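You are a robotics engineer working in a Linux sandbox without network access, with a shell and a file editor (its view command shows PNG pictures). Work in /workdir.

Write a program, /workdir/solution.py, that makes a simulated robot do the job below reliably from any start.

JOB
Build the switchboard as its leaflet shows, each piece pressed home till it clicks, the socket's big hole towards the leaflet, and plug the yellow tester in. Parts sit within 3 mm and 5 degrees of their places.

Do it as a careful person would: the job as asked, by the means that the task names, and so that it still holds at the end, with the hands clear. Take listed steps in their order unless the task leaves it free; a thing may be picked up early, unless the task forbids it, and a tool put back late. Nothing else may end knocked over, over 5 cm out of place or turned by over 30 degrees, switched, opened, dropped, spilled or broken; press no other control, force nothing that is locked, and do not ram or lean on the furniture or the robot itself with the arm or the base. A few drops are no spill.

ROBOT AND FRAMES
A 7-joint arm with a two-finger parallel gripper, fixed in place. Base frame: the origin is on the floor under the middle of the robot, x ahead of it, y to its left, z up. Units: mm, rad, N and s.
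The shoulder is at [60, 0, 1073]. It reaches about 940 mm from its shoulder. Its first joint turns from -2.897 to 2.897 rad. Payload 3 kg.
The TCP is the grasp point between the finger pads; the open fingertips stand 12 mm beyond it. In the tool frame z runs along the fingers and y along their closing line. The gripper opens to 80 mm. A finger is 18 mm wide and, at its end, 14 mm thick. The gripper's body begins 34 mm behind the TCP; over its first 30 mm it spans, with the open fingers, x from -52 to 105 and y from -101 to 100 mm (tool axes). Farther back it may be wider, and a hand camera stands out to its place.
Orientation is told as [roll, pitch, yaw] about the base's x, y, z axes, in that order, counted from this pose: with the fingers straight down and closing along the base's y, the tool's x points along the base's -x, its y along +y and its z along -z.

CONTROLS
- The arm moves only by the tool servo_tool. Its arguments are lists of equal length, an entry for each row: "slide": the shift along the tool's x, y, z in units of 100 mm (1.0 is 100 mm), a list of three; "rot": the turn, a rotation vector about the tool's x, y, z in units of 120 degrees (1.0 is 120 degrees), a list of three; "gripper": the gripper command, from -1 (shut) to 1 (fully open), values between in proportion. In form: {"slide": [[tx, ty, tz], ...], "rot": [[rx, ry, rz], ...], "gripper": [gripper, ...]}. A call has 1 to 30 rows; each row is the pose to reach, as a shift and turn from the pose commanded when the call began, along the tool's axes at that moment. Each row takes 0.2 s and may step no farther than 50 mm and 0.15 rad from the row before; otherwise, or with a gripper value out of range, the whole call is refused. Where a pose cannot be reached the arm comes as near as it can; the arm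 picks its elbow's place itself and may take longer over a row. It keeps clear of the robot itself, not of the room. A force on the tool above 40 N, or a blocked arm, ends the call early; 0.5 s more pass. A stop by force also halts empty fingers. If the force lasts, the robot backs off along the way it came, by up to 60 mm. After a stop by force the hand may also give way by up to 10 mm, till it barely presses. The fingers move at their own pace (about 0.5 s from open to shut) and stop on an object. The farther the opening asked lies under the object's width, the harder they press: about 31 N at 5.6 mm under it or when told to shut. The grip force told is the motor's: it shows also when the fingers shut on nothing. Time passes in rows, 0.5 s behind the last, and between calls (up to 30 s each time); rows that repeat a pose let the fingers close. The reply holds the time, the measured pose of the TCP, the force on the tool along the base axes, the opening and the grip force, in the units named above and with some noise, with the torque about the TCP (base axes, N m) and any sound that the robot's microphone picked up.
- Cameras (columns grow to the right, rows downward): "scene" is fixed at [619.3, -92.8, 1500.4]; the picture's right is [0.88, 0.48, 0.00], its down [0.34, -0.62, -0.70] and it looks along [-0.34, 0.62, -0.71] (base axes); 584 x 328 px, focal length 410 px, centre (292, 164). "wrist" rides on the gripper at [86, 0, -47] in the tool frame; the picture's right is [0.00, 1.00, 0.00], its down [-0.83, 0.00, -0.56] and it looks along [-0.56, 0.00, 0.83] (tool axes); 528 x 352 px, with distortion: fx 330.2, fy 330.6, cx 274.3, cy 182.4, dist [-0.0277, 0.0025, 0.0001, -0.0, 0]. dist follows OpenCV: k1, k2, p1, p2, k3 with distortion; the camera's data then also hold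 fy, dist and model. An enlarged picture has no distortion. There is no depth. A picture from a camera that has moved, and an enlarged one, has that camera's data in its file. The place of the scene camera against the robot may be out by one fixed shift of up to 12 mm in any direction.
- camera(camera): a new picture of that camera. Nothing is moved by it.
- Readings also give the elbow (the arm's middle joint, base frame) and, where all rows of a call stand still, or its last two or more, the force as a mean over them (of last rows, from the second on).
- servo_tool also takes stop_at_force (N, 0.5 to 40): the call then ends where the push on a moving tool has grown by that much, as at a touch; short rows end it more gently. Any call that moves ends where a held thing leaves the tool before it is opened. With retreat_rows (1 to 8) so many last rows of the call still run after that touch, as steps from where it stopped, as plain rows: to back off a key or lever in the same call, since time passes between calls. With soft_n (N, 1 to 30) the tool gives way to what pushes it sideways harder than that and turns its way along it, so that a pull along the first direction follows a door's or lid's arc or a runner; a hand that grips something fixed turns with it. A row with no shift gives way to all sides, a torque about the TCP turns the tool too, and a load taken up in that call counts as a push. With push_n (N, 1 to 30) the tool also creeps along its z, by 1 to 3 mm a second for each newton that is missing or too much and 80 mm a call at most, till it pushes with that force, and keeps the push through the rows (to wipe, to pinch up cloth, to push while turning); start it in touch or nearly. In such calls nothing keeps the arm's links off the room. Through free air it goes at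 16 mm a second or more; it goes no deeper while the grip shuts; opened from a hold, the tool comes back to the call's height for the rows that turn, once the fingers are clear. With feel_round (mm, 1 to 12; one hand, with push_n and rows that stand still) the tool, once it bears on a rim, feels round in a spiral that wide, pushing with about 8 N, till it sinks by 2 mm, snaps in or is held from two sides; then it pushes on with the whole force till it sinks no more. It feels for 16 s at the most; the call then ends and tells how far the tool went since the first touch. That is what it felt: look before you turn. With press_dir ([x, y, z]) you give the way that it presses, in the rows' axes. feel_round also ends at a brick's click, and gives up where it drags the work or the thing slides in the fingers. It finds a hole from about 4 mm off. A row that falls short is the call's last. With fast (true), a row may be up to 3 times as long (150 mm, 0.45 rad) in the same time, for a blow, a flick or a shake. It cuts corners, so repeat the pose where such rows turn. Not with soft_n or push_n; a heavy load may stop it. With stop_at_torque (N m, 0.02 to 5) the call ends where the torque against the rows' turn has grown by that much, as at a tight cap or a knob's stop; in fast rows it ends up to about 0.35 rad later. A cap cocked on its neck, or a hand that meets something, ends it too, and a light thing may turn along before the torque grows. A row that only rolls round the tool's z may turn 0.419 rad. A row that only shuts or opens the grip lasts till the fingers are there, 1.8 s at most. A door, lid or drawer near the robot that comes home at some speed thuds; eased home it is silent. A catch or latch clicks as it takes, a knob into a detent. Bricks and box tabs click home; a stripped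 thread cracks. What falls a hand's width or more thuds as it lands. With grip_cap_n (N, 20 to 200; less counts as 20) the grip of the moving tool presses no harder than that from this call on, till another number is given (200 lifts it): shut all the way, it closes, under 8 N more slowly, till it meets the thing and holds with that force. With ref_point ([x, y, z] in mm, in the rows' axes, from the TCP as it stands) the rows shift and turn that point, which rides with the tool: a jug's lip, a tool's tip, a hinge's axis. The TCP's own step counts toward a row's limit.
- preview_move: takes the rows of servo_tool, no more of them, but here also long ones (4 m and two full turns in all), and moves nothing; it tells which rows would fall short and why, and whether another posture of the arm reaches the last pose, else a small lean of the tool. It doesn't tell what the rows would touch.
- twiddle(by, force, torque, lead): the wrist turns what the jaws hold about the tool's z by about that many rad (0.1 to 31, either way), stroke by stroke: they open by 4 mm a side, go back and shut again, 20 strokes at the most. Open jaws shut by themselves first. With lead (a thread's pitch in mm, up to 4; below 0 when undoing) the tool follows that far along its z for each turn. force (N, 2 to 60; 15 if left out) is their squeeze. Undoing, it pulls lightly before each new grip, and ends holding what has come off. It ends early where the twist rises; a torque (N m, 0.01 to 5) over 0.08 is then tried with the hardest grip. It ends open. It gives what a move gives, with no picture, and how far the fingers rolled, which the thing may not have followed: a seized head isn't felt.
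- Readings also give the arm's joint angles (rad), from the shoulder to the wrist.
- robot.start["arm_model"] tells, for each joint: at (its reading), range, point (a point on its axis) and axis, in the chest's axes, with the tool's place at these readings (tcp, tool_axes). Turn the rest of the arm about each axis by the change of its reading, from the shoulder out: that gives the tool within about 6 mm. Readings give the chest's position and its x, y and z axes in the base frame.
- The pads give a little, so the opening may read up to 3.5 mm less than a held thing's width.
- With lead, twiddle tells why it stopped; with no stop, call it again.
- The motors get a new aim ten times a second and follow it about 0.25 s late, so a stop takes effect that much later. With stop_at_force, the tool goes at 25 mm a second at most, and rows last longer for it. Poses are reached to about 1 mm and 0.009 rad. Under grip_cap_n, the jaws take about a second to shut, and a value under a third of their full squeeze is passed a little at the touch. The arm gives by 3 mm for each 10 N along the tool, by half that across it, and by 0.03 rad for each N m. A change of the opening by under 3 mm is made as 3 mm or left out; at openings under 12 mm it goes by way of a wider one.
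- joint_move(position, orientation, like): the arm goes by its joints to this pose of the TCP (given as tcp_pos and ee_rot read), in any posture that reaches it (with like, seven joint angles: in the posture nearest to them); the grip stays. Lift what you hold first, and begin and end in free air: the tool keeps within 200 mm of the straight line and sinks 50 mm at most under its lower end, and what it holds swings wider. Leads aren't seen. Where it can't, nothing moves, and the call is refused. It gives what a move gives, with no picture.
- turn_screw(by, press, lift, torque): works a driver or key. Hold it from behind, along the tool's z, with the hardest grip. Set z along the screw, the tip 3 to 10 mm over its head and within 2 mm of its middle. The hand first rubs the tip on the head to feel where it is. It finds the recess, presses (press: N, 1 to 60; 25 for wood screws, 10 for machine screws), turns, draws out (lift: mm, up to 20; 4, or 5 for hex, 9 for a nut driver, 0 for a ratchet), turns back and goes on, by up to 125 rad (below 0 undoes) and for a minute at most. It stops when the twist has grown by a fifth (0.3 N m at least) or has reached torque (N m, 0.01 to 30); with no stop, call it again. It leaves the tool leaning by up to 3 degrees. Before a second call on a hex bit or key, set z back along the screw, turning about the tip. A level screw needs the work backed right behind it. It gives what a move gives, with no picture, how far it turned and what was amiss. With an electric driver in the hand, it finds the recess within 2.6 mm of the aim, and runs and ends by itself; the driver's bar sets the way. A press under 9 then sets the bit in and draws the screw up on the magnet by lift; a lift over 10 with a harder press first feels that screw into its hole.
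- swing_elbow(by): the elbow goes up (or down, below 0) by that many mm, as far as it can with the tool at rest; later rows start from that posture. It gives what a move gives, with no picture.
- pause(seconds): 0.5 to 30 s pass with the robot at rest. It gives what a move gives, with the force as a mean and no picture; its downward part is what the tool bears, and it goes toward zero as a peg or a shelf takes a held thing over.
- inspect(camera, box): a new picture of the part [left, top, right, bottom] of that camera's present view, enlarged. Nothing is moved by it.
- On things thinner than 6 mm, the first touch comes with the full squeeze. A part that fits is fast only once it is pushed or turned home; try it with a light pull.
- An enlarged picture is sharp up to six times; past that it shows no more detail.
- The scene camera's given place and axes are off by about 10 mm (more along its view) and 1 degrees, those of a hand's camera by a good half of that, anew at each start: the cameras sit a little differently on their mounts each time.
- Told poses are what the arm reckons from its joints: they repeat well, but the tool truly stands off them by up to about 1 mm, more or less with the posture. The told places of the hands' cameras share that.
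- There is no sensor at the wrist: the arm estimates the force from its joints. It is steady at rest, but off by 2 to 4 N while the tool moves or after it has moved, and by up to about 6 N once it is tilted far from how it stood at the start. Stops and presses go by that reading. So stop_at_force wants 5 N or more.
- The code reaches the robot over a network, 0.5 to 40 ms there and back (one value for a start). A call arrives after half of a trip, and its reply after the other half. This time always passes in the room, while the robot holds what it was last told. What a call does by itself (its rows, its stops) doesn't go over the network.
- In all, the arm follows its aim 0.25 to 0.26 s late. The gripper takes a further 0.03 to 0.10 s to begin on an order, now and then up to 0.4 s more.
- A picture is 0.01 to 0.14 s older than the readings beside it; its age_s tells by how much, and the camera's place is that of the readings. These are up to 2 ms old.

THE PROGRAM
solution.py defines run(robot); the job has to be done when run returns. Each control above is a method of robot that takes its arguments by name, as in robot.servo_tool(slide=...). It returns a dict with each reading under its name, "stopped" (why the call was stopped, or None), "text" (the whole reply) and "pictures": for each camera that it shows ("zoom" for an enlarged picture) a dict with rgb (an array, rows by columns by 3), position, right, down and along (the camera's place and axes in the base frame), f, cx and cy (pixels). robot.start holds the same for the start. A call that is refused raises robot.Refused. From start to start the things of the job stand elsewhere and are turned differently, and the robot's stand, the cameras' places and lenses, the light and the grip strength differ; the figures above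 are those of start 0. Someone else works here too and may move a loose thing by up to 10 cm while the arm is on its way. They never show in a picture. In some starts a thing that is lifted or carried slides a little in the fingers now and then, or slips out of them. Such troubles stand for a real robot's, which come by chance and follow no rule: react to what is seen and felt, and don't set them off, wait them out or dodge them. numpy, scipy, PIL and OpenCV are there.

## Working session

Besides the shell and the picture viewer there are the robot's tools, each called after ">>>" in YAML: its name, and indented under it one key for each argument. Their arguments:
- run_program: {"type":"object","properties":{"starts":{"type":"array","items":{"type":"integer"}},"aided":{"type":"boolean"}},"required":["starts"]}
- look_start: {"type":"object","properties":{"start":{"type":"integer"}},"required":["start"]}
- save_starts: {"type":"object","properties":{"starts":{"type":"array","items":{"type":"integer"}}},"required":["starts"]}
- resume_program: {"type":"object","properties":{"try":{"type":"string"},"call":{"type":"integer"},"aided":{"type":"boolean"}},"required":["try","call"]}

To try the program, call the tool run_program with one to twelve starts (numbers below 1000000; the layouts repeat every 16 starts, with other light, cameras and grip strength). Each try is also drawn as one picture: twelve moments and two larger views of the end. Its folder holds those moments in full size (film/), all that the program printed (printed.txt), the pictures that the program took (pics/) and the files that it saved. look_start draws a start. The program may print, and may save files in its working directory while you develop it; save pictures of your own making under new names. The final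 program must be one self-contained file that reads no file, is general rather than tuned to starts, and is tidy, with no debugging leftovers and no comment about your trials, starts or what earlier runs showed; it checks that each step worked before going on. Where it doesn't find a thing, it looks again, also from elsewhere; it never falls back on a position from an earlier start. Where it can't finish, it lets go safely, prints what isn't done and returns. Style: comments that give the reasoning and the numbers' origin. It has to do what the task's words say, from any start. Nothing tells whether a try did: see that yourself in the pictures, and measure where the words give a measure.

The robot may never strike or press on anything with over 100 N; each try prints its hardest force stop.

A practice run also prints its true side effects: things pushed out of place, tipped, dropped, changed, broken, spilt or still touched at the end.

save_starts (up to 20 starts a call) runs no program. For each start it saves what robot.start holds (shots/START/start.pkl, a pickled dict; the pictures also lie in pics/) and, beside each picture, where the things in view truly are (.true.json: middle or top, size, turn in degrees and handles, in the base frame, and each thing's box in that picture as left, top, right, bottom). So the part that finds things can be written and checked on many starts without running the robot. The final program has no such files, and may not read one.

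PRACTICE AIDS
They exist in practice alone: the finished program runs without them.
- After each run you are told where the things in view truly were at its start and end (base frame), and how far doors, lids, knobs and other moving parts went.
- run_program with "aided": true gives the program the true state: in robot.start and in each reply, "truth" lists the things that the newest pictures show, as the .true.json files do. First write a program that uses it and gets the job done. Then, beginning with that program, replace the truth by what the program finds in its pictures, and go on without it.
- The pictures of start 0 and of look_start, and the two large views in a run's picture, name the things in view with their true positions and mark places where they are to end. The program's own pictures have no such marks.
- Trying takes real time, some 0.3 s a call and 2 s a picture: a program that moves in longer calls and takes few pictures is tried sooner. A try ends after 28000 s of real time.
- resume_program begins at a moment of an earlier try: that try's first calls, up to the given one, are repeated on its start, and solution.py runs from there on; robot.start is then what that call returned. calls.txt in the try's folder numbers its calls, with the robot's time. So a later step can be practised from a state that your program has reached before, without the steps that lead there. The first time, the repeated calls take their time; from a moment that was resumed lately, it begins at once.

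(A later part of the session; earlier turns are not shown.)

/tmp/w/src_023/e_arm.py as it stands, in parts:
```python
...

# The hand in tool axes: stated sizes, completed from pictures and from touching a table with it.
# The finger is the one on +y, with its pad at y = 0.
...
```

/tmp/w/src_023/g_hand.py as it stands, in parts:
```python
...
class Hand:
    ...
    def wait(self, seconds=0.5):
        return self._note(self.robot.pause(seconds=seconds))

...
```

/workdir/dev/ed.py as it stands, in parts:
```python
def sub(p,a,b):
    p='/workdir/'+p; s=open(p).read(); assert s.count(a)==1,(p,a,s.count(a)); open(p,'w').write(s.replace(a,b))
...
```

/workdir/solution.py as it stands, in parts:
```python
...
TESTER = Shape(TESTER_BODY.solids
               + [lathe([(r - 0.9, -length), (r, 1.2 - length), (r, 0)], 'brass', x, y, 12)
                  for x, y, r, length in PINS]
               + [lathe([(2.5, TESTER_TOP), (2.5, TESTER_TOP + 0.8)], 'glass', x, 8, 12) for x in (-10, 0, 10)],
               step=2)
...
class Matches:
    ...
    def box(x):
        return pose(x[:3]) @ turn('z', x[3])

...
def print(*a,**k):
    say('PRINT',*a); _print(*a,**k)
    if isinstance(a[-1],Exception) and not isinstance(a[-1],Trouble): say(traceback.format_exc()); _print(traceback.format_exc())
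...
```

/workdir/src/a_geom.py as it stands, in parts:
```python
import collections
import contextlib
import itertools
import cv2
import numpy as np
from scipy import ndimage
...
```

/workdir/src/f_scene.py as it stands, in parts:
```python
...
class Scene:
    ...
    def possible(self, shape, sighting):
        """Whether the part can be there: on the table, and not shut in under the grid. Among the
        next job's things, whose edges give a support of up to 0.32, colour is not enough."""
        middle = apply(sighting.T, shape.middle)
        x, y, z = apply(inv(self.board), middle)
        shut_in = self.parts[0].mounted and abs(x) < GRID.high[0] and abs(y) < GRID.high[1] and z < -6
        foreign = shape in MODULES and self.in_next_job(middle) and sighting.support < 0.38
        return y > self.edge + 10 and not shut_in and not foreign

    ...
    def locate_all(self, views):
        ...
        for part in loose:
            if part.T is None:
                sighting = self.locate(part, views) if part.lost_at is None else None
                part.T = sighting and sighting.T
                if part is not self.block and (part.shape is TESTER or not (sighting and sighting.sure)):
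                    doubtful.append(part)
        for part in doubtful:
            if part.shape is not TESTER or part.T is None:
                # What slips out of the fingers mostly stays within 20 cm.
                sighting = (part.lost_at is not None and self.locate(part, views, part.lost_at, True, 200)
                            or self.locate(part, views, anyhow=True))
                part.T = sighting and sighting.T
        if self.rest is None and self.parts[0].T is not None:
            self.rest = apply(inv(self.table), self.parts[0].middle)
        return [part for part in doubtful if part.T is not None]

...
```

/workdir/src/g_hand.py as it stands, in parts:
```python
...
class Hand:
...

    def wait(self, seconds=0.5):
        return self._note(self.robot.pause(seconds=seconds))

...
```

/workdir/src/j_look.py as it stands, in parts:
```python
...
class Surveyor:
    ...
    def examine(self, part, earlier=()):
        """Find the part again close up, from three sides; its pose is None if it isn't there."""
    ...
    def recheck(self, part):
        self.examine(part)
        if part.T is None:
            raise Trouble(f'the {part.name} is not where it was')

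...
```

```bash
cd /workdir; cat src/h_pilot.py src/i_grips.py
```

```text
# ======================================================================
# Moving through the room
# ======================================================================
class Pilot:
    """Plans and drives the ways between poses, clear of `terrain`."""

    def __init__(self, hand):
        self.hand, self.arm = hand, hand.arm
        self.terrain = None
        self.load = np.zeros((0, 3))    # points of what is held, in tool axes

    def posture(self, T, terrain=None):
        """The least awkward posture that reaches the pose with the arm in the clear, or None."""
        postures = self.arm.postures(T)
        order = np.argsort(self.arm.strain(postures) + 0.03 * ((postures - self.hand.q) ** 2).sum(1))
        for q in postures[order[:60:5]]:
            if (terrain or self.terrain).clears_balls(self.arm.balls(q)):
                return q
        return None

    def either_way(self, T):
        """T, or T with the fingers exchanged: whichever is in reach and nearer."""
        return min((T, T @ turn('z', np.pi)), key=lambda T: (self.posture(T) is None, apart(T, self.hand.T)[1]))

    def _leg(self, start, end):
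        """Postures on the way between two: the wrist turns as its joints do, the TCP goes straight."""
        n = int(np.ceil(np.abs(end - start).max() / 0.7 + 1e-6))
        first, last = (self.arm.frames(q)[-1][:3, 3] for q in (start, end))
        way = []
        for t in np.arange(1, n) / n:
            q = start + t * (end - start)
            others = self.arm.postures(pose(first + t * (last - first), self.arm.frames(q)[-1][:3, :3]))
            gaps = np.linalg.norm(others - q, axis=1)
            way.append(others[gaps.argmin()] if len(others) and gaps.min() < 0.7 else q)
        return way + [end]

    def _clear(self, way, points, margin):
        for start, end in zip(way, way[1:]):
            for t in np.linspace(0, 1, int(np.abs(end - start).max() / 0.03) + 2)[1:]:
                q = start + t * (end - start)
                T = self.arm.frames(q)[-1]
                if (self.terrain.room(points, T) < margin or self.terrain.lowest(points, T) < 15
                        or not self.terrain.clears_balls(self.arm.balls(q), 0)):
                    return False
        return True

    def travel(self, goal):
        """Go to a pose in free air, as low as is safe: straight, else over the top, else by way
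        of the open space in front of the box."""
        here = self.hand.T
        hub = apply(self.terrain.table, (0, -170, 0))
        # No height helps next to a wall: there the way need only be as free as its ends.
        points = np.vstack([hand_points(self.hand.opening), self.load])
        margin = np.clip(min(self.terrain.room(points, raised(T, 220)) for T in (here, goal)) - 3, 1.5, 12)
        for by_hub, lift in sorted(itertools.product((False, True), (0, 20, 40, 70, 110, 160, 220)),
                                   key=lambda option: option[1] + 100 * option[0]):
            level = min(here[2, 3], goal[2, 3]) + lift
            first, last = (raised(T, max(level - T[2, 3], 0)) for T in (here, goal))
            corners = [first, last]
            if by_hub:
                hub[2] = max(first[2, 3], last[2, 3])
                corners[1:1] = [pose(hub, first[:3, :3]), pose(hub, last[:3, :3])]
            stops = [self.posture(T) for T in corners]
            if first[2, 3] == here[2, 3]:
                stops[0] = self.hand.q
            if any(q is None for q in stops):
                continue
            way = stops[:1] + [q for a, b in zip(stops, stops[1:]) for q in self._leg(a, b)]
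            if self._clear(way, points, margin):
                break
        else:
            raise NoWay('there is no free way for the arm')
        if first[2, 3] > here[2, 3]:
            self.go(first)
        for q in self._leg(self.hand.q, way[1]) + way[2:]:
            if self.hand.jump(q):
                raise Trouble('a move was stopped: ' + str(self.hand.reading['stopped']))
        if last[2, 3] > goal[2, 3]:
            self.go(goal)

    def go(self, T, **options):
        """A straight move that nothing should stop."""
        stopped = self.hand.line(T, **options)
        if stopped:
            raise Trouble('a move was stopped: ' + str(stopped))

    def aim(self, target, distance, direction=None, yaw=None, occluders=(), spots=()):
        """Bring the camera `distance` mm from the target, looking about along `direction` and with
        the hand about at `yaw`, if given, and with the spots not hidden by the occluders."""
        options = []
        slants = [(0, 0)] + list(itertools.product((12, 24, 36, 48), range(0, 360, 30)))
        for slant, side in deg(slants):
            along = np.array([np.sin(slant) * np.cos(side), np.sin(slant) * np.sin(side), -np.cos(slant)])
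            eye = target - distance * along
            cost = 3 * angle_between(along, direction) if direction is not None else 3 * abs(slant - deg(24))
            if len(spots):
                cost += 6 * hidden(spots, eye, occluders).mean()
            for angle in deg(np.arange(0, 360, 20)):
                right = unit(np.cross((np.cos(angle), np.sin(angle), 0), along))
                T = pose(eye, np.column_stack([right, np.cross(along, right), along])) @ inv(CAMERA)
                turned = abs(wrap(angle - (heading(-self.hand.T[:3, 0]) if yaw is None else yaw)))
                options.append((cost + (0.3 if yaw is None else 1) * turned + 0.8 * angle_between(T[:3, 2], -UP), T))
        points, best, best_cost = hand_points(self.hand.opening), None, np.inf
        for cost, T in sorted(options, key=lambda option: option[0]):
            if cost >= best_cost:
                break
            if self.terrain.room(points, T) >= 18 and self.terrain.lowest(points, T) > 25:
                q = self.posture(T)
                if q is not None and cost + 0.5 * self.arm.strain(q) < best_cost:
                    best, best_cost = T, cost + 0.5 * self.arm.strain(q)
        if best is None:
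            raise NoWay('there is no place to look from')
        self.travel(best)


# ======================================================================
# Ways to hold the parts, and what to do with them
# ======================================================================
X, Y, Z = np.eye(3)


class Grip:
    """A pinch on a part, told in the part's axes.

    The fingers close along `closing` on two faces `width` apart, whose mean has the corners `face`.
    They lean by `lean` about that line (above 0 the camera rises) and reach `depth` mm under the
    faces' top; `gap` is the air beside each of them on the way down.
    """

    def __init__(self, closing, face, width, lean, depth, gap, cost):
        self.closing, self.face, self.width = closing, np.array(face, float), width
        self.lean, self.depth, self.opening = lean, depth, width + 2 * gap
        self.cost = cost + 1.5 * abs(lean)

    def tool(self, T, height=0.0):
        """The tool's pose for the part at T, or `height` mm before it on the way down the faces."""
        y = T[:3, :3] @ self.closing
        x = unit(np.cross(y, -UP))
        down, face = np.cross(x, y), apply(T, self.face)
        tool = pose(face.mean(0), np.column_stack([x, y, down])) @ turn('y', self.lean) @ shift(z=-PAD)
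        reached = (apply(tool, [(-9, 0, TIP), (9, 0, TIP)]) @ down).max() - (face @ down).min()
        return pose((self.depth - height - reached) * down) @ tool

    def points(self):
        return np.vstack([hand_points(self.opening), finger_points(self.width)])


# Leans that the hand's camera and the block on its back allow next to the table. A module needs
# 86 degrees to stand up; they are shared between picking it up and setting it down.
LEANS = deg([0, -7, 7, -14, 14, -20, 20, -26, -30, 30, 40, 46, 50])
DEPTHS = ((19, 0), (16, 0.1), (13, 0.4), (10, 0.9), (6.5, 1.6))     # and the price of a shallow hold
GAPS = ((7, 0), (3.5, 0.8))
TESTER_SIDE = ((0, 0, 6), (0, 0, 25))


def grips(shape, T):
    """All pinches of the shape at T whose closing line is about level, the cheapest first."""
    leans, depths, gaps = LEANS, DEPTHS, GAPS
    if shape is GRID:
        # Through two windows, or at an end where the middle is out of reach. The fingers just fit.
        spans = [(x, 2 * PITCH + 2.4, 0.03 * abs(x)) for x in PITCH * np.arange(-2, 2)] + [(-104.5, 29, 3), (104.5, 29, 3)]
        faces = [(X, [(x, 0, GRID_TOP)], width, cost) for x, width, cost in spans]
        leans, depths, gaps = LEANS[:5], ((5, 0), (3.5, 1.5)), ((2, 0),)
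    elif shape is COVER:
        # By one rail, and only just deep enough: the inner finger will hang over the modules.
        faces = [(Y, [(x, y, 12)], 22.5, abs(x) / 30) for x in (23, -23, 55, -55) for y in (-34.75, 34.75)]
        leans, depths, gaps = LEANS[:5], ((5.5, 0), (3, 2)), ((2.5, 0),)
    elif shape is TESTER:
        level = np.cross(T[2, :3], Z)
        first = heading(level) if np.linalg.norm(level) > 0.1 else 0.0
        faces = [(turn('z', first + a)[:3, 0], TESTER_SIDE, 2 * TESTER_RADIUS, 0) for a in deg(np.arange(0, 180, 15))]
        if abs(T[2, 2]) < 0.5:
            # Lying, its faces are the lines at the height of its axis. It can also be had between
            # its back and the tip of its big pin; a lean of the hand then rolls it.
            depths, (x, y, _, pin) = ((14, 0), (10, 0.2), (6.5, 0.9)), PINS[0]
            faces.append((Z, [(x, y, (TESTER_TOP - pin) / 2)], TESTER_TOP + pin, 1))
        elif T[2, 2] < 0:           # overturned, its pins must stay clear of the hand
            depths = DEPTHS[1:]
    else:
        half = shape.high[0]
        faces = [(Y, [(x, 0, z) for x in (-half, half) for z in FLANGE], 45, 0)]
        faces += [(X, [(0, y + shove, z) for y in (-22.5, 22.5) for z in FLANGE], 2 * half, 0.2 + abs(shove) / 20)
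                  for shove in ((0, -10, 10) if abs(T[2, 1]) < 0.5 else (0,))]
        if abs(T[2, 2]) < 0.5:      # lying, it can be taken by its body too
            faces += [(Y, [(x, 0, 11) for x in (1.4 - half, half - 1.4)], 41.6, 1)]
        elif T[2, 2] < 0:           # overturned, its plate is too near the table
            faces = [(closing, [(0, 0, 2.2), (0, 0, 20)], width, 0) for closing, width in ((Y, 41.6), (X, 2 * half - 2.7))]
        # Across the lane behind the box it may only be had between its foot and its face.
        faces += [(Z, [(x, 0, shape.middle[2]) for x in (1.4 - half, half - 1.4)], min(shape.high[2], 34.2), 2.5)]
    faces = [(sign * closing, *rest) for closing, *rest in faces for sign in (1, -1) if abs(T[2, :3] @ closing) < 0.37]
    if shape is COVER:      # only an end shows where it is lengthwise, so the camera has to be on the nearer one's side
        faces = [(closing, face, width, cost + 5 * (closing[1] * face[0][0] > 0)) for closing, face, width, cost in faces]
    return sorted((Grip(closing, face, width, lean, depth, gap, cost + shallow + tight + 4 * abs(T[2, :3] @ closing))
                   for closing, face, width, cost in faces
                   for lean, (depth, shallow), (gap, tight) in itertools.product(leans, depths, gaps)),
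                  key=lambda grip: grip.cost)


def landed(shape, T, floor):
    """Where a part comes to rest that is let go in touch with the floor: it rocks onto its nearest side."""
    up = T[2, :3]
    if shape is TESTER:
        side = -Z if up[2] < -0.65 else unit(up * [1, 1, 0] + 1e-6 * Y)
    else:
        sides = [LEVEL, OVERTURNED] + [turn(axis, sign * LYING) for axis in 'xy' for sign in (1, -1)]
        side = max((R[2, :3] for R in sides), key=lambda normal: normal @ up)
    corners = apply(T, shape.corners)
    pivot = corners[corners[:, 2].argmin()]
    T = pose(pivot, rotmat(unit(np.cross(T[:3, :3] @ side, UP)) * angle_between(side, up))) @ pose(-pivot) @ T
    return raised(T, floor - apply(T, shape.corners)[:, 2].min())


class Move:
    """A pick, and the pose that the part is brought to: its seat, or a place on the table."""

    def __init__(self, part, grip, goal, mounts, cost):
        self.part, self.grip, self.goal, self.mounts, self.cost = part, grip, goal, mounts, cost


class Shove:
    """A level shift of a part by the shut fingers, which start at `tool`: on top of it or behind it."""
    GAP = 3.0           # the air between the part and fingers that come down behind it

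    def __init__(self, part, tool, way, on_top, cost):
        self.part, self.tool, self.way, self.on_top, self.cost = part, tool, way, on_top, cost


class Planner:
    """Chooses the next move for a part in a terrain that holds everything but this part."""
    CRAMPED = {18.0: 0, 12.0: 0.1, 7.5: 0.3, 4.5: 0.8, 3.0: 1.8, 1.5: 4}       # by the room round the hand

    def __init__(self, pilot, scene, part, terrain):
        self.pilot, self.scene, self.part, self.shape, self.terrain = pilot, scene, part, part.shape, terrain
        self.dearest = np.inf       # the highest price that a pick may have

    def over_table(self, tool, grip):
        """Whether the fingers stay 2 mm over the table, and the hand, which is known less well, 5 mm."""
        corners = np.vstack([apply(T, FINGER.corners) for T in finger_poses(grip.opening)])
        return self.terrain.lowest(corners, tool) > 2 and self.terrain.lowest(HAND.corners, tool) > 5

    def price(self, tool, grip, least=1.5):
        """What it costs to bring the hand straight down to a pose; infinite if it can't be done."""
        if not self.over_table(tool, grip):
            return np.inf
        # In the grid's windows the fingertips may touch its rest.
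        room = self.terrain.room(grip.points(), raised(tool, 6 * (self.shape is GRID)))
        q = self.pilot.posture(tool, self.terrain) if room >= least else None
        if q is None or self.pilot.posture(raised(tool, 50), self.terrain) is None:
            return np.inf
        by_wall = room < 12 and self.terrain.room(HAND.corners, raised(tool, 220)) < 12
        failures = sum(alike(tool, setback, 20) for setback in self.scene.setbacks)
        return self.CRAMPED[room] + 0.5 * self.pilot.arm.strain(q) + 1.5 * failures + 3 * by_wall

    def seats(self, grip, G):
        """The seat poses that can be reached holding the part like this, with their costs."""
        slant = angle_between(G[:3, 2], -Z)
        if self.shape is TESTER:
            fits = slant < deg(45) and grip.depth > 12
        elif self.shape in (GRID, COVER):
            fits = True
        else:
            # Neighbours leave only the plate's ends free. Held 13 mm deep, the plate is between
            # them when the fingertips meet the grid; it is then pressed home from above.
            fits = slant < deg(13) and grip.closing[1] and grip.depth <= 13
        for seat in self.scene.seats(self.part) if fits else ():
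            # The cover is let go as low as the inner finger can get; the less it drops the better.
            drop = self.terrain.sunk(apply(seat @ G, grip.points())) if self.shape is COVER else 0
            lift = 3 if self.shape is TESTER else 15
            yield seat, self.price(raised(seat @ G, lift), grip) + 4 * slant + 0.3 * drop

    def stances(self):
        """The ways the part may be set down, as (cost, pose), by how many more regrips it then needs."""
        if self.shape in (GRID, COVER):
            return [[(0, LEVEL)]]
        if self.shape is not TESTER:
            # A module tips over at 24 degrees sideways and 48 lengthwise, the socket at 48 either way.
            # Let go at half of that it rocks onto its foot; a steep one falls onto its side.
            broad, sides = ('yx', 'yx') if self.shape is SOCKET else ('x', 'y')
            upright = [('y', 0, 0), ('y', 12, 0), ('x', 12, 0)] + [(axis, 24, 0.5) for axis in broad]
            lying = [(axis, 86 + more, more / 20) for axis in sides for more in (0, 15, 30)]
            return [[(cost, turn(axis, sign * deg(tilt))) for axis, tilt, cost in rank for sign in (1, -1)]
                    for rank in (upright, lying)]
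        # The tester can't stand on its pins. From lying it is plugged in with the hand aslant, which
        # the board and the arm allow only if the right side was up. A regrip can roll it by 30 degrees.
        spins, good = spun(LEVEL, 10), []
        for spin in spins:
            T = turn('y', deg(90)) @ spin
            pinches = [Grip(sign * np.cross(T[2, :3], Z), TESTER_SIDE, 2 * TESTER_RADIUS, LEANS.max(), 14, 7, 0)
                       for sign in (1, -1)]
            good.append(any(cost < 4.5 for grip in pinches for _, cost in self.seats(grip, inv(T) @ grip.tool(T))))
        good = ndimage.minimum_filter1d(good, 3, mode='wrap')
        ranks = [ndimage.maximum_filter1d(good, size, mode='wrap') for size in (1, 7, 13, 19, 25)]
        return [[(0, turn('y', deg(tilt)) @ spin) for spin in itertools.compress(spins, rank) for tilt in (90, 74, 106)]
                for rank in ranks]

    def pick_price(self, tool, grip):
        price = self.price(tool, grip)
        return price if price < self.dearest else np.inf

    def mount(self, T):
        """The best move straight from T to the seat, or None."""
        best = None
        for grip in grips(self.shape, T):
            if best and grip.cost > best.cost:
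                break
            tool = grip.tool(T)
            seat, cost = min(self.seats(grip, inv(T) @ tool), key=lambda s: s[1], default=(None, np.inf))
            cost += grip.cost
            if cost < (best.cost if best else np.inf):
                cost += self.pick_price(tool, grip)
                if cost < (best.cost if best else np.inf):
                    best = Move(self.part, grip, seat, True, cost)
        return best

    def stance(self, grip, G, stances):
        """The least awkward of the stances for setting the part down held like this, and its cost."""
        options = []
        for k, (cost, R) in enumerate(stances):
            _, sideways, down = np.clip(-R[2, :3] @ G[:3, :3], -1, 1)
            if abs(sideways) < 0.3 and down > 0.4:
                options.append((cost + max(np.arccos(down), 0.7) + 3 * abs(sideways) + 0.001 * k, R))
        return next(((cost, R) for cost, R in sorted(options, key=lambda option: option[0])
                     if self.over_table(self.terrain.table @ resting(self.shape, R) @ G, grip)), (np.inf, None))

    def picks(self, T, stances):
        """The four cheapest grips at T that allow one of the stances, as (cost, grip, stance)."""
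        found = []
        for grip in grips(self.shape, T):
            if len(found) == 4 and grip.cost + 0.7 > found[-1][0]:
                break
            tool = grip.tool(T)
            if self.over_table(tool, grip):
                cost, stance = self.stance(grip, inv(T) @ tool, stances)
                cost += grip.cost + (self.pick_price(tool, grip) if stance is not None else 0)
                if cost < np.inf:
                    found = sorted(found + [(cost, grip, stance)], key=lambda f: f[0])[:4]
        return found

    def spots(self, near):
        """Free places on the table between the robot and the box, the roomy and near ones first."""
        free = cv2.distanceTransform(np.uint8(self.terrain.heights < -1), cv2.DIST_L2, 3) * Terrain.CELL
        local = np.array([(x, y, 0) for x in range(-225, 246, 30) for y in range(-305, -94, 30)], float)
        room, spots = free[Terrain.cells(local)], apply(self.terrain.table, local)
        reach = np.linalg.norm((spots - self.pilot.arm.shoulder)[:, :2], axis=1)
        # A part that slips may bounce 10 cm, so keep twice that from the table's edge; the hand wants room by the wall.
        exposed = np.maximum(self.scene.edge + 200 - local[:, 1], 0) + np.maximum(self.scene.wall + 150 - local[:, 0], 0)
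        cost = (np.maximum(75 - room, 0) / 25 + np.linalg.norm((spots - near)[:, :2], axis=1) / 200
                + np.abs(reach - 520) / 200 + exposed / 60)
        for setback in self.scene.setbacks:
            cost += 3 * (np.linalg.norm(spots - setback[:3, 3], axis=1) < 70)
        return [(cost[k], spots[k]) for k in np.argsort(cost) if room[k] > min(self.shape.radius, 50) + 8]

    def lay(self, grip, G, stance, near, goes_on=None):
        """The best pose on the table for the part held like this, from which `goes_on` is true; and its cost."""
        options = []
        for spot_cost, spot in self.spots(near):
            if len(options) >= 12 and spot_cost + 1 > min(cost for cost, _ in options):
                break
            for R in spun(stance, 20):
                T = pose(spot) @ resting(self.shape, R)
                turned = abs(wrap(heading((T @ G)[:3, 1]) - heading((self.part.T @ G)[:3, 1])))
                cost = spot_cost + 0.2 * turned + self.price(T @ G, grip, 7.5)
                if cost < np.inf:
                    options.append((cost, T))
        options.sort(key=lambda option: option[0])
        return next(((cost, T) for cost, T in options[:40]
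                     if goes_on is None or goes_on(landed(self.shape, T, self.terrain.table[2, 3]))), (np.inf, None))

    def shift_over(self):
        """The best move to a free place, and into a stance from which the fewest further moves are needed."""
        T, ranks = self.part.T, self.stances()
        tests = [self.mount] + [lambda laid, better=better: self.picks(laid, better) for better in ranks]
        for stances, goes_on in zip(ranks, tests):
            best = None
            for cost, grip, stance in self.picks(T, stances):
                if best is None or cost + 1 < best.cost:
                    more, goal = self.lay(grip, inv(T) @ grip.tool(T), stance, self.part.middle, goes_on)
                    if goal is not None and (best is None or cost + more < best.cost):
                        best = Move(self.part, grip, goal, False, cost + more)
            if best:
                return best
        return None

    def move(self, may_mount):
        """The next move for the part, or None. One more regrip is better than a pick that
        skims a wall or has next to no room; those are priced at 3.3 and more."""
        for self.dearest in (np.inf,) if self.shape in REST_HEIGHT else (3.3, np.inf):
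            move = (may_mount and self.mount(self.part.T)) or self.shift_over()
            if move:
                return move
        return None

    def ease(self, T=None, limit=np.inf):
        """The cost of the easiest way to take the part up. Where there is none it is 12 and more,
        by how much of the table within 50 mm is taken: freeing a part may need several steps."""
        T = self.part.T if T is None else T
        around = apply(T, self.shape.middle) + np.vstack([ring(r, 0, n=24) for r in (30, 40, 50)])
        limit = min(limit, 12 + 20 * np.mean(self.terrain.height_at(around) > self.terrain.table[2, 3]))
        for grip in grips(self.shape, T):
            if grip.cost < limit:
                limit = min(limit, grip.cost + self.price(grip.tool(T), grip))
        return limit

    def shove(self, limit):
        """The best way to push or draw the part to where it is easier to take than `limit`, or None."""
        T, best = self.part.T, None
        outline = apply(T, self.shape.points)
        ground = max(self.terrain.table[2, 3], outline[:, 2].min()) + 2
        topples = self.shape is TESTER and T[2, 2] > 0.5
        for distance, angle in itertools.product((20, 40, 65, 95), deg(np.arange(0, 360, 20))):
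            way = distance * np.array([np.cos(angle), np.sin(angle), 0])
            # It may start in touch with something, but has to come clear of it at once.
            swept = np.vstack([outline + t * unit(way) for t in np.arange(5, distance + 6, 5)])
            if (self.terrain.height_at(swept) > np.maximum(swept[:, 2], ground)).any():
                continue
            # Fingertips on top hold hardly better than the table does, unless the part rolls.
            rolls = self.shape is TESTER and abs(T[2, 2]) < 0.5 and abs(T[:3, 2] @ unit(way)) < 0.4
            effort = 1 + distance / 80 + 6 * topples + 0.7 * self.part.shoves
            cost = effort + self.ease(pose(way) @ T, limit - effort)
            for on_top, risk in ((False, 1.5 * rolls), (True, 2 * (not rolls))):
                tool = self._shover(way, on_top) if cost + risk < limit - 0.01 else None
                if tool is not None:
                    best, limit = Shove(self.part, tool, way, on_top, cost + risk), cost + risk
        return best

    def _shover(self, way, on_top):
        """Where the shut fingers start: on the part's top, or on the ground behind it. None if they can't."""
        ahead, corners = unit(way), apply(self.part.T, self.shape.corners)
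        middle = apply(self.part.T, TESTER_BODY.middle if self.shape is TESTER else self.shape.middle)
        pinch, options = Grip(Y, [middle], 0, 0, 0, 0, 0), [(np.inf, None)]
        for lean, R in itertools.product(LEANS[:7], spun(turn('z', heading(ahead)) @ DOWN, 30 if on_top else 90)):
            R = R @ turn('y', lean)
            if on_top:
                tool = pose((*middle[:2], corners[:, 2].max())) @ R @ shift(9 * np.sign(lean), 0, -TIP)
            else:
                points = apply(R, hand_points(0))
                height = corners[:, 2].min() + 4 - points[:, 2].min()
                low = points[points[:, 2] + height < corners[:, 2].max() + 1]
                behind = (low @ ahead).max() - ((corners - middle) @ ahead).min() + Shove.GAP
                if np.abs(low[:, :2]).max() > 40:      # more than the fingers would reach the part
                    continue
                tool = pose((*(middle - behind * ahead)[:2], height)) @ R
            stroke = way + Shove.GAP * ahead
            cost = 3 * abs(lean) + max(self.price(pose(t * stroke) @ tool, pinch, 3) for t in (0, 0.33, 0.67, 1))
            options.append((cost, tool if cost < np.inf else None))
        return min(options, key=lambda option: option[0])[1]
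```

```bash
cd /workdir; cat src/j_look.py; cat dev/tail.py; cat dev/build.sh
```

```text
# ======================================================================
# Looking
# ======================================================================
class Surveyor:
    """Takes the pictures that build the scene and keep it up to date."""
    FIRST_RIM = 720 + BOX_HEIGHT        # a table of standard height; only the first guess
    # Target in the table's frame, distance, slant and its side, yaw of the hand (degrees from the
    # board's y). The box views differ enough in all three to tell the camera's mount.
    BOX_VIEWS = (((0, 0, BOX_HEIGHT), 240, 36, -80, -80), ((0, 0, BOX_HEIGHT), 220, 0, 0, 0),
                 ((0, 0, BOX_HEIGHT), 240, 36, 80, 80))
    TABLE_VIEWS = (((-110, 80, 0), 340, 12, 70, 90), ((-130, -220, 0), 390, 12, 20, 0),
                   ((190, -220, 0), 390, 12, -20, 0), ((200, 50, 0), 340, 12, -70, -90), ((0, 90, 0), 320, 0, 0, -130))

    def __init__(self, hand, pilot):
        self.hand, self.pilot, self.scene = hand, pilot, None
        self.ready = False      # whether the camera is calibrated and the walls are known

    def picture(self, points=None, border=10.0):
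        return self.scene.mask_floor(classify(self.hand.picture(points, border), self.scene.white))

    def _aim(self, target, distance, slant, side, yaw):
        table = self.scene.table
        direction = table @ turn('z', deg(side)) @ turn('x', deg(slant))
        self.pilot.aim(apply(table, target), distance, -direction[:3, 2], heading(table[:3, 1]) + deg(yaw))

    def _spot_box(self, attempt):
        """The box's rough pose. If the first pictures don't show it, the hand draws in from the
        walls, rises and looks round. True finds score 0.3 and more, false ones less than 0.25."""
        def search(pictures):
            views = [View(picture, Lens()) for picture in pictures]
            return [find_box(view, self.FIRST_RIM, view.on_level(view.centre, self.FIRST_RIM), 450) for view in views]

        hand, shoulder = self.hand, self.hand.arm.shoulder
        found = [] if attempt else search(hand.robot.start['pictures'].values())
        perch = pose(shoulder) @ turn('z', heading(hand.T[:3, 3] - shoulder)) @ shift(300, 0, 160)
        for yaw in deg([0, 45, -45]):
            if attempt or max(score for _, score in found) < 0.3:
                self.pilot.go(pose(perch[:3, 3], hand.T[:3, :3]))
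                self.pilot.go(perch @ turn('z', yaw) @ DOWN @ turn('y', deg(-12)))
                found += search(hand.robot.camera(camera=name)['pictures'][name] for name in ('scene', 'wrist'))
        T, score = max(found, key=lambda find: find[1])
        if score < 0.3 - 0.02 * attempt:
            raise Trouble('the box is not to be seen')
        return T

    def _touch_rim(self, board):
        """The height of the box's rim, felt with the shut fingers beside the peg at the socket's end."""
        hand, pilot = self.hand, self.pilot
        tool = pilot.either_way(board @ shift(107, -18, TIP) @ DOWN)
        hand.set_opening(0)
        pilot.travel(raised(tool, 60))
        hand.feel(raised(tool, 10), 5)
        hand.feel(raised(tool, -6), 1, 5)
        height = hand.T[2, 3] - TIP
        pilot.go(raised(tool, 60))
        hand.set_opening(80)
        return height

    def first_look(self, attempt=0):
        """Find the box, calibrate the hand camera on it, and map the table."""
        hand, pilot = self.hand, self.pilot
        hand.lens = Lens()
        self.scene = scene = Scene(self._spot_box(attempt))
        pilot.terrain = scene.terrain()
        # The hand may start next to a wall, so it comes in front of the box before it turns.
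        box = scene.board[:3, 3]
        pilot.go(pose(box - 220 * unit((box - hand.arm.shoulder) * [1, 1, 0]) + 230 * UP, hand.T[:3, :3]), step=40)
        self._aim((0, 0, BOX_HEIGHT), 300, 24, 0, 0)
        views = [hand.picture()]
        T, score = find_box(views[0], box[2], box, 250)
        if score > 0.3:
            scene.board = T
        for view in self.BOX_VIEWS:
            self._aim(*view)
            views.append(hand.picture(apply(scene.board, BOX.corners)))
        for view in self.TABLE_VIEWS:
            self._aim(*view)
            views.append(hand.picture())
        fit = calibrate(views, scene.board, hand.lens)
        if fit.support < 0.3:
            raise Trouble('the box does not look as expected')
        # The pictures can't tell a box that stands 2 mm higher from a camera that sits 2 mm lower.
        higher = self._touch_rim(fit.T) - fit.T[2, 3]
        if abs(higher) < 4.5:
            fit = Fit(BOX, raised(fit.T, higher), (20, 20, 0.02, 0.002, 0.002, 0.1), start=fit.T)
            fit_edges([fit], views, (1.5, 1.5, 0.8, 0.8), lens=hand.lens)
        hand.lens.freeze()
        scene.board, scene.white = fit.T, box_white(views, fit.T)
        views = [classify(view, scene.white) for view in views]
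        scene.find_walls(views)
        self.ready = True
        self._map([scene.mask_floor(view) for view in views])

    def survey(self, attempt=0):
        """Map the table anew; each further attempt looks from other sides."""
        self.pilot.terrain = self.scene.terrain()
        views = []
        for target, distance, slant, side, yaw in self.BOX_VIEWS[1:2] + self.TABLE_VIEWS:
            with contextlib.suppress(NoWay):
                self._aim(target, distance, slant + 12 * (attempt > 0), side + 130 * attempt, yaw)
            views.append(self.picture())
        self._map(views)

    def _map(self, views):
        scene = self.scene
        doubtful = scene.locate_all(views)
        scene.clutter = scene.find_clutter(views)
        for part in doubtful:
            self.examine(part, views)
        scene.infer_block()
        scene.clutter = scene.find_clutter(views)
        self.pilot.terrain = scene.terrain()

    def examine(self, part, earlier=()):
        """Find the part again close up, from three sides; its pose is None if it isn't there."""
        scene, views, middle = self.scene, list(earlier), part.middle
        self.pilot.terrain = scene.terrain()
        if part.shape is TESTER:
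            self.hand.wait(12)      # it rolls to and fro for some seconds after any touch
        around = middle + part.shape.radius * np.vstack([ring(0.8, 0, n=12), ring(0.5, -0.5, n=12)])
        around[:, 2] = np.maximum(around[:, 2], scene.table[2, 3] + 2)
        for side in ((-0.7, 0.1), (0.7, 0.1), (0, 0.3 if apply(inv(scene.board), middle)[1] < 0 else -0.3)):
            direction = unit(scene.board[:3, :2] @ side - UP)
            with contextlib.suppress(NoWay):
                self.pilot.aim(middle, 150 + part.shape.radius, direction, None, scene.things([part]), around)
            views.append(self.picture(around, 45))
        sighting = scene.in_window(part, views) or scene.locate(part, views, middle, anyhow=True)
        part.T, part.examined = sighting and sighting.T, True
        scene.clutter = np.minimum(scene.clutter, scene.find_clutter(views))       # they may show more bare table

    def looks_built(self):
        """A last look from above, which also leaves the hand well clear of the board."""
        self.pilot.terrain = self.scene.terrain()
        self._aim((0, 0, BOX_HEIGHT), 280, 0, 0, 0)
        fit = Fit(self.scene.built(), self.scene.board, (1, 1, 0.7, 0.003, 0.003, 0.005))
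        fit_edges([fit], [self.picture(apply(self.scene.board, BOX.corners))], (2, 1))
        return fit.support > 0.3

    def recheck(self, part):
        self.examine(part)
        if part.T is None:
            raise Trouble(f'the {part.name} is not where it was')

    def confirm(self, part):
        """Refine the part's pose from where the hand is; tells whether it is about where it was thought."""
        view = self.picture(apply(part.T, part.shape.corners), 15)
        evidence, spread = self.scene.evidence([view], [part]), (4, 4, 1, 0.04, 0.04, 0.15)
        sighting = max((Sighting(part.shape, part.T, evidence, spread, start=pose(offset) @ part.T)
                        for offset in [(0, 0, 0)] + ring(5, 0, n=6)), key=lambda s: s.support)
        if part.shape is SOCKET:
            sighting = rightly_spun(SOCKET, sighting, evidence, spread)
        # True fits have a support of 0.6 and more unless the light is poor, false ones up to 0.56.
        found = sighting.sound and sighting.support > (0.35 if part.examined else 0.58) and alike(sighting.T, part.T)
        if found:
            part.T = sighting.T
        return found


import pickle, time, traceback
LOG=[]; SHOTS=[]
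np.set_printoptions(precision=2,suppress=True,linewidth=170)
def _overlay(v,things,others=()):
    im=np.ascontiguousarray((255*np.clip(v.rgb/max(np.percentile(v.rgb,99.5),1),0,1)**0.75).astype(np.uint8))
    for s,T in things:
        i=seen_edges(v,s,T,[t for t in things if t[1] is not T]+list(others))
        h=s.tangents[i]*s.lengths[i,None]*0.2
        for a,b in zip(v.project(apply(T,s.points[i]-h)),v.project(apply(T,s.points[i]+h))):
            cv2.line(im,tuple((a*16).astype(int).tolist()),tuple((b*16).astype(int).tolist()),(255,0,255),1,cv2.LINE_AA,4)
    return im
def shot(tag,things):
    if not LOG: return
    v=LOG[-1]['view']; im=_overlay(v,things)
    cv2.putText(im,tag,(4,14),0,0.5,(255,255,0),1,cv2.LINE_AA); cv2.imwrite('ov_%03d.jpg'%(len(LOG)-1),im[...,::-1]); LOG[-1]['things']=[(NAMES[s],T) for s,T in things]; LOG[-1]['tag']=tag
NAMES={v:k for k,v in list(globals().items()) if isinstance(v,Shape)}
_pic=Hand.picture
def _picture(self,*a,**k):
    v=_pic(self,*a,**k); LOG and LOG[-1].pop('view',0); LOG.append(dict(view=v,pic=dict(rgb=v.rgb,position=v.told[:3,3],right=v.told[:3,0],down=v.told[:3,1],along=v.told[:3,2],f=v.told_f,cx=v.centre[0]+.5,cy=v.centre[1]+.5),T=self.T,opening=self.opening,q=self.q,lens=self.lens.error.copy(),call=CALLS[0])); return v
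Hand.picture=_picture
CALLS=[0]
class Spy:
    def __init__(s,r): s.r=r; s.start=r.start; s.Refused=r.Refused
    def __getattr__(s,n):
        f=getattr(s.r,n)
        def g(**k):
            CALLS[0]+=1; return f(**k)
        return g
def dump():
    pickle.dump([{k:x for k,x in e.items() if k!='view'} for e in LOG],open('log.pkl','wb'))
def state(h,S):
    return dict(call=CALLS[0],lens=h.lens.error.copy(),asked=h.asked,scene={k:(v.astype(np.int16) if k=='clutter' else list(v) if k=='setbacks' else v) for k,v in S.__dict__.items() if k not in('parts','block')},parts=[{k:v for k,v in p.__dict__.items() if k not in ('shape',)} for p in S.parts+[S.block]])
def restore(h,st):
    S=Scene(st['scene']['board']); S.__dict__.update(st['scene']); S.clutter=S.clutter.astype(np.float32); h.lens.error=st['lens'].copy(); h.lens.freeze(); h.asked=st['asked']
    for p,d in zip(S.parts+[S.block],st['parts']): p.__dict__.update(d)
    return S

def _wrap(cls,name,before=None,after=None):
    f=getattr(cls,name)
    def g(self,*a,**k):
        c=before(self,*a,**k) if before else None
        try: return f(self,*a,**k)
        finally:
            if after: after(self,c,*a,**k)
    setattr(cls,name,g)
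JOB=[None]; STATES={}; VERBOSE=[]
def say(*a): open('verbose.txt','a').write(' '.join(str(x) for x in (CALLS[0],f'p{len(LOG)-1}')+a)+'\n')
def loc(p): L=inv(JOB[0].scene.table)@p.T; return f'{apply(L,p.shape.middle).round()} tilt {np.degrees(np.arccos(L[2,2].clip(-1,1))):.0f}'
def _conf(s,c,p): shot('confirm',[(p.shape,p.T)]); b=max(LAST,key=lambda x:x.support); say(' confirm %.1fmm %.1fd sup %.2f share %.2f'%(apart(c,p.T)[0],np.degrees(apart(c,p.T)[1]),b.support,b.share),'NO' if p.T is c else '')
_wrap(Surveyor,'confirm',lambda s,p:p.T,_conf)
_wrap(Surveyor,'examine',lambda s,p,*a:p.T,lambda s,c,p,*a:(shot('examine',[(p.shape,p.T)]),say(' examine',p.name,loc(p),'%.1fmm %.1fd'%(apart(c,p.T)[0],np.degrees(apart(c,p.T)[1])))) if p.T is not None else say(' examine LOST',p.name))
_fe=fit_edges; FITS=[None]
def fit_edges(fits,*a,**k):
    if k.get('lens') is not None: FITS[0]=fits
    return _fe(fits,*a,**k)
def _lih0(s,*a): FITS[0]=None; return s.hold
def _lih(s,c,*a):
    if FITS[0] is None: return
    f,b=(FITS[0]+[None])[:2]; shot('hand',[(x.shape,x.T) for x in FITS[0] if x and NAMES.setdefault(x.shape,'built')]); R=s.hand.T[:3,:3]; d=np.r_[apply(f.T,f.shape.middle)-apply(s.hand.T@c,f.shape.middle),rotvec(f.T[:3,:3]@(s.hand.T@c)[:3,:3].T)]
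    LOG[-1]['prior']=c; say(' inhand',(d[:3]@R).round(1),np.degrees(d[3:]@R).round(1),'sup %.2f'%f.support,*((b.strayed()[:3].round(1),'%.2f'%b.support) if b else ()))
_wrap(Handler,'look_in_hand',_lih0,_lih)
_wrap(Handler,'pick',lambda s,p,g:say('PICK',p.name,loc(p),'xyz'[np.abs(g.closing).argmax()],f'w{g.width:.0f} l{np.degrees(g.lean):.0f} d{g.depth} o{g.opening:.0f}'),lambda s,c,p,g:say(' w',s.hand.opening))
_wrap(Handler,'shove',lambda s,v:say('SHOVE',v.part.name,loc(v.part),'top' if v.on_top else 'behind',(v.way@s.scene.board[:3,:3]).round()))
_wrap(Handler,'set_down',lambda s,g,*a:say('LAY',(inv(s.scene.table)@g)[:3,3].round()))
_wrap(Handler,'mount',lambda s,g:say('MOUNT'))
_wrap(Handler,'press_home',lambda s,p,*a:say('PRESS',p.name))
_wrap(Handler,'back_out',lambda s:say('BACKOUT'))
_wrap(Surveyor,'_map',None,lambda s,c,v:say('MAP missing',[p.name for p in s.scene.parts+[s.scene.block] if p.T is None]))
_wrap(Hand,'feel',None,lambda s,c,T,*a:say(' feel short',(s.T-T)[:3,3].round(1),'STOP') if s.reading['stopped'] else None)
_hp=Hand.press
def _hp1(s,*a,**k):
    c=s.T; d=_hp(s,*a,**k); say(' press',list(k),(d-c)[:3,3].round(1),'z %.1f'%(inv(JOB[0].scene.board)@d)[2,3],'clicks',s.clicks); return d
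Hand.press=_hp1
_si=Sighting.__init__
LAST=[]
def _si1(s,*a,**k): _si(s,*a,**k); LAST.append(s); del LAST[:-7]
Sighting.__init__=_si1
_note0=Hand._note
def _note1(s,r):
    if 'heard' in r['text']: say(' HEARD',r['text'].partition('heard:')[2].split('\n')[0])
    if r['stopped'] and 'as was asked' not in r['stopped']: say(' STOPPED',r['stopped'][:150])
    return _note0(s,r)
Hand._note=_note1
def _ns(s): STATES[CALLS[0]]=state(s.hand,s.scene); say('--- state')
_wrap(Job,'next_step',_ns)
_print=print
def print(*a,**k):
    say('PRINT',*a); _print(*a,**k)
    if isinstance(a[-1],Exception) and not isinstance(a[-1],Trouble): say(traceback.format_exc()); _print(traceback.format_exc())
_fe2=fit_edges
def fit_edges(fits,*a,**k):
    r=_fe2(fits,*a,**k); FITS[1:]=[fits[0]]; return r
_wrap(Surveyor,'looks_built',None,lambda s,c:say('LASTLOOK %.2f'%FITS[1].support))
_run=run
RESUME=None
def run(robot):
    robot=Spy(robot); init=Job.__init__
    def init2(s,r): init(s,r); JOB[0]=s
    Job.__init__=init2
    if RESUME:
        st=pickle.loads(RESUME); CALLS[0]=st['call']; robot.start.setdefault('pictures',{}).setdefault('wrist',dict(rgb=np.zeros((352,528,3)),f=330.,cx=270.,cy=180.))
        def fl(s,*a): s.ready=True; s.scene=restore(s.hand,st); s.pilot.terrain=s.scene.terrain()
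        Surveyor.first_look=fl
    try: _run(robot)
    except Exception: traceback.print_exc(file=__import__('sys').stdout); say(traceback.format_exc())
    finally:
        dump(); pickle.dump(STATES,open('states.pkl','wb')); say('peak MB',__import__('resource').getrusage(0).ru_maxrss//1024,'cpu',round(time.process_time()))
#!/bin/bash
# build.sh [run call] : dev build, optionally resuming from a saved state
cd /workdir; cat src/*.py dev/tail.py > solution.py
if [ -n "$1" ]; then python - <<P
import pickle
st=pickle.load(open('/workdir/runs/$1/states.pkl','rb'))[$2]
open('/workdir/solution.py','a').write('\nimport zlib\nRESUME=zlib.decompress(%r)\n'%__import__('zlib').compress(pickle.dumps(st)))
P
fi
python -c "compile(open('/workdir/solution.py').read(),'s','exec')"
```

```bash
cd /workdir; cp -r src src_bak2; dev/e <<'P'
from ed import *
sub('src/a_geom.py','import collections\n','''"""Builds the switchboard: grid, seven modules from the LIGHTS end on, cover, and the tester plugged in.

The hand camera is first calibrated on the box. Every part is then found by its colours and fitted
to the pictures' edges. The parts lie anyhow, so a planner picks a pinch that has room, and where
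that pinch can't mount the part, sets it down righted, moves a neighbour or shoves it clear first.
Just before a part goes in, it and the board are measured in one picture; it is lowered by feel
and pressed till its click is heard. After any mishap the hand gets clear and looks anew.
"""
import collections
''')
sub('src/a_geom.py','import itertools\nimport cv2','import itertools\n\nimport cv2')
sub('src/j_look.py','''        if part.shape is TESTER:
            self.hand.wait(12)      # it rolls to and fro for some seconds after any touch
''','')
sub('src/j_look.py','''    def recheck(self, part):
        self.examine(part)
''','''    def recheck(self, part):
        if part.shape is TESTER:
            self.hand.wait(12)      # it is round: set down, it rocks to and fro for some seconds
        self.examine(part)
''')
sub('src/j_look.py','''walls, rises and looks round. True finds score 0.3 and more, false ones less than 0.25."""''',
 '''walls, rises and looks round. Anything else that is white scores under 0.25, so 0.3 is asked."""''')
sub('src/j_look.py','''        # True fits have a support of 0.6 and more unless the light is poor, false ones up to 0.56.
''','''        # A box-like part on the wrong side still fits over half of its edges. Once close-ups
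        # have ruled that out, less will do: poor light hides edges too.
''')
sub('src/f_scene.py','''Among the
        next job's things, whose edges give a support of up to 0.32, colour is not enough."""''','''Among the
        next job's things colour is not enough, nor the third of the edges that can fit by chance."""''')
sub('src/f_scene.py','''# What slips out of the fingers mostly stays within 20 cm.''','''# What has slipped out of the fingers is sought first as far as it can bounce, 20 cm.''')
sub('src/e_arm.py','stated sizes, completed from pictures and from touching a table with it.','the stated sizes, and behind them its outline as measured.')
sub('src/g_hand.py','''    def wait(self, seconds=0.5):''','''    def wait(self, seconds):''')
P
grep -n "\.wait(" src/*.py
cat > dev/final.sh <<'E'
#!/bin/bash
# final.sh : the deliverable, with two blank lines between the sections
cd /workdir; python - <<'P'
import glob,re
text='\n\n\n'.join(open(f).read().strip('\n') for f in sorted(glob.glob('src/*.py')))+'\n'
text=re.sub(r'\n{4,}','\n\n\n',text)
compile(text,'s','exec'); open('solution.py','w').write(text)
P
E
chmod +x dev/final.sh; dev/final.sh; wc solution.py; python -m pyflakes solution.py 2>&1 | head; awk 'length>130' solution.py | wc -l; grep -n -i -E "start[0-9 ]|trial|earlier run|\btry\b.*#|debug|truth|open\(|pickle|imwrite" solution.py | head -20
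python - <<'P'
import ast,re,collections
s=open('/workdir/solution.py').read(); t=ast.parse(s)
names=collections.Counter(re.findall(r'[A-Za-z_]\w*',s))
for n in ast.walk(t):
    if isinstance(n,(ast.FunctionDef,ast.ClassDef)) and names[n.name]<2: print('unused',n.name)
    if isinstance(n,ast.Assign):
        for x in ast.walk(n):
            if isinstance(x,ast.Name) and isinstance(x.ctx,ast.Store) and names[x.id]<2: print('unused var',x.id)
            if isinstance(x,ast.Attribute) and isinstance(x.ctx,ast.Store) and names[x.attr]<2: print('unused attr',x.attr)
P
```

```text
src/j_look.py:141:            self.hand.wait(12)      # it is round: set down, it rocks to and fro for some seconds
  2472  16586 129007 solution.py
python3.13: No module named pyflakes
0
385:    (mm along and rad about the axes, about the shape's middle). The search may start elsewhere."""
388:        self.shape, self.guess, self.T = shape, guess, guess if start is None else start
1460:            q = start + t * (end - start)
1469:                q = start + t * (end - start)
1650:    """A level shift of a part by the shut fingers, which start at `tool`: on top of it or behind it."""
1841:            # It may start in touch with something, but has to come clear of it at once.
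1942:        # The hand may start next to a wall, so it comes in front of the box before it turns.
2218:            hole, start = apply(tool @ self.hold, (x, y, 0)), raised(hand.T, 1)
```

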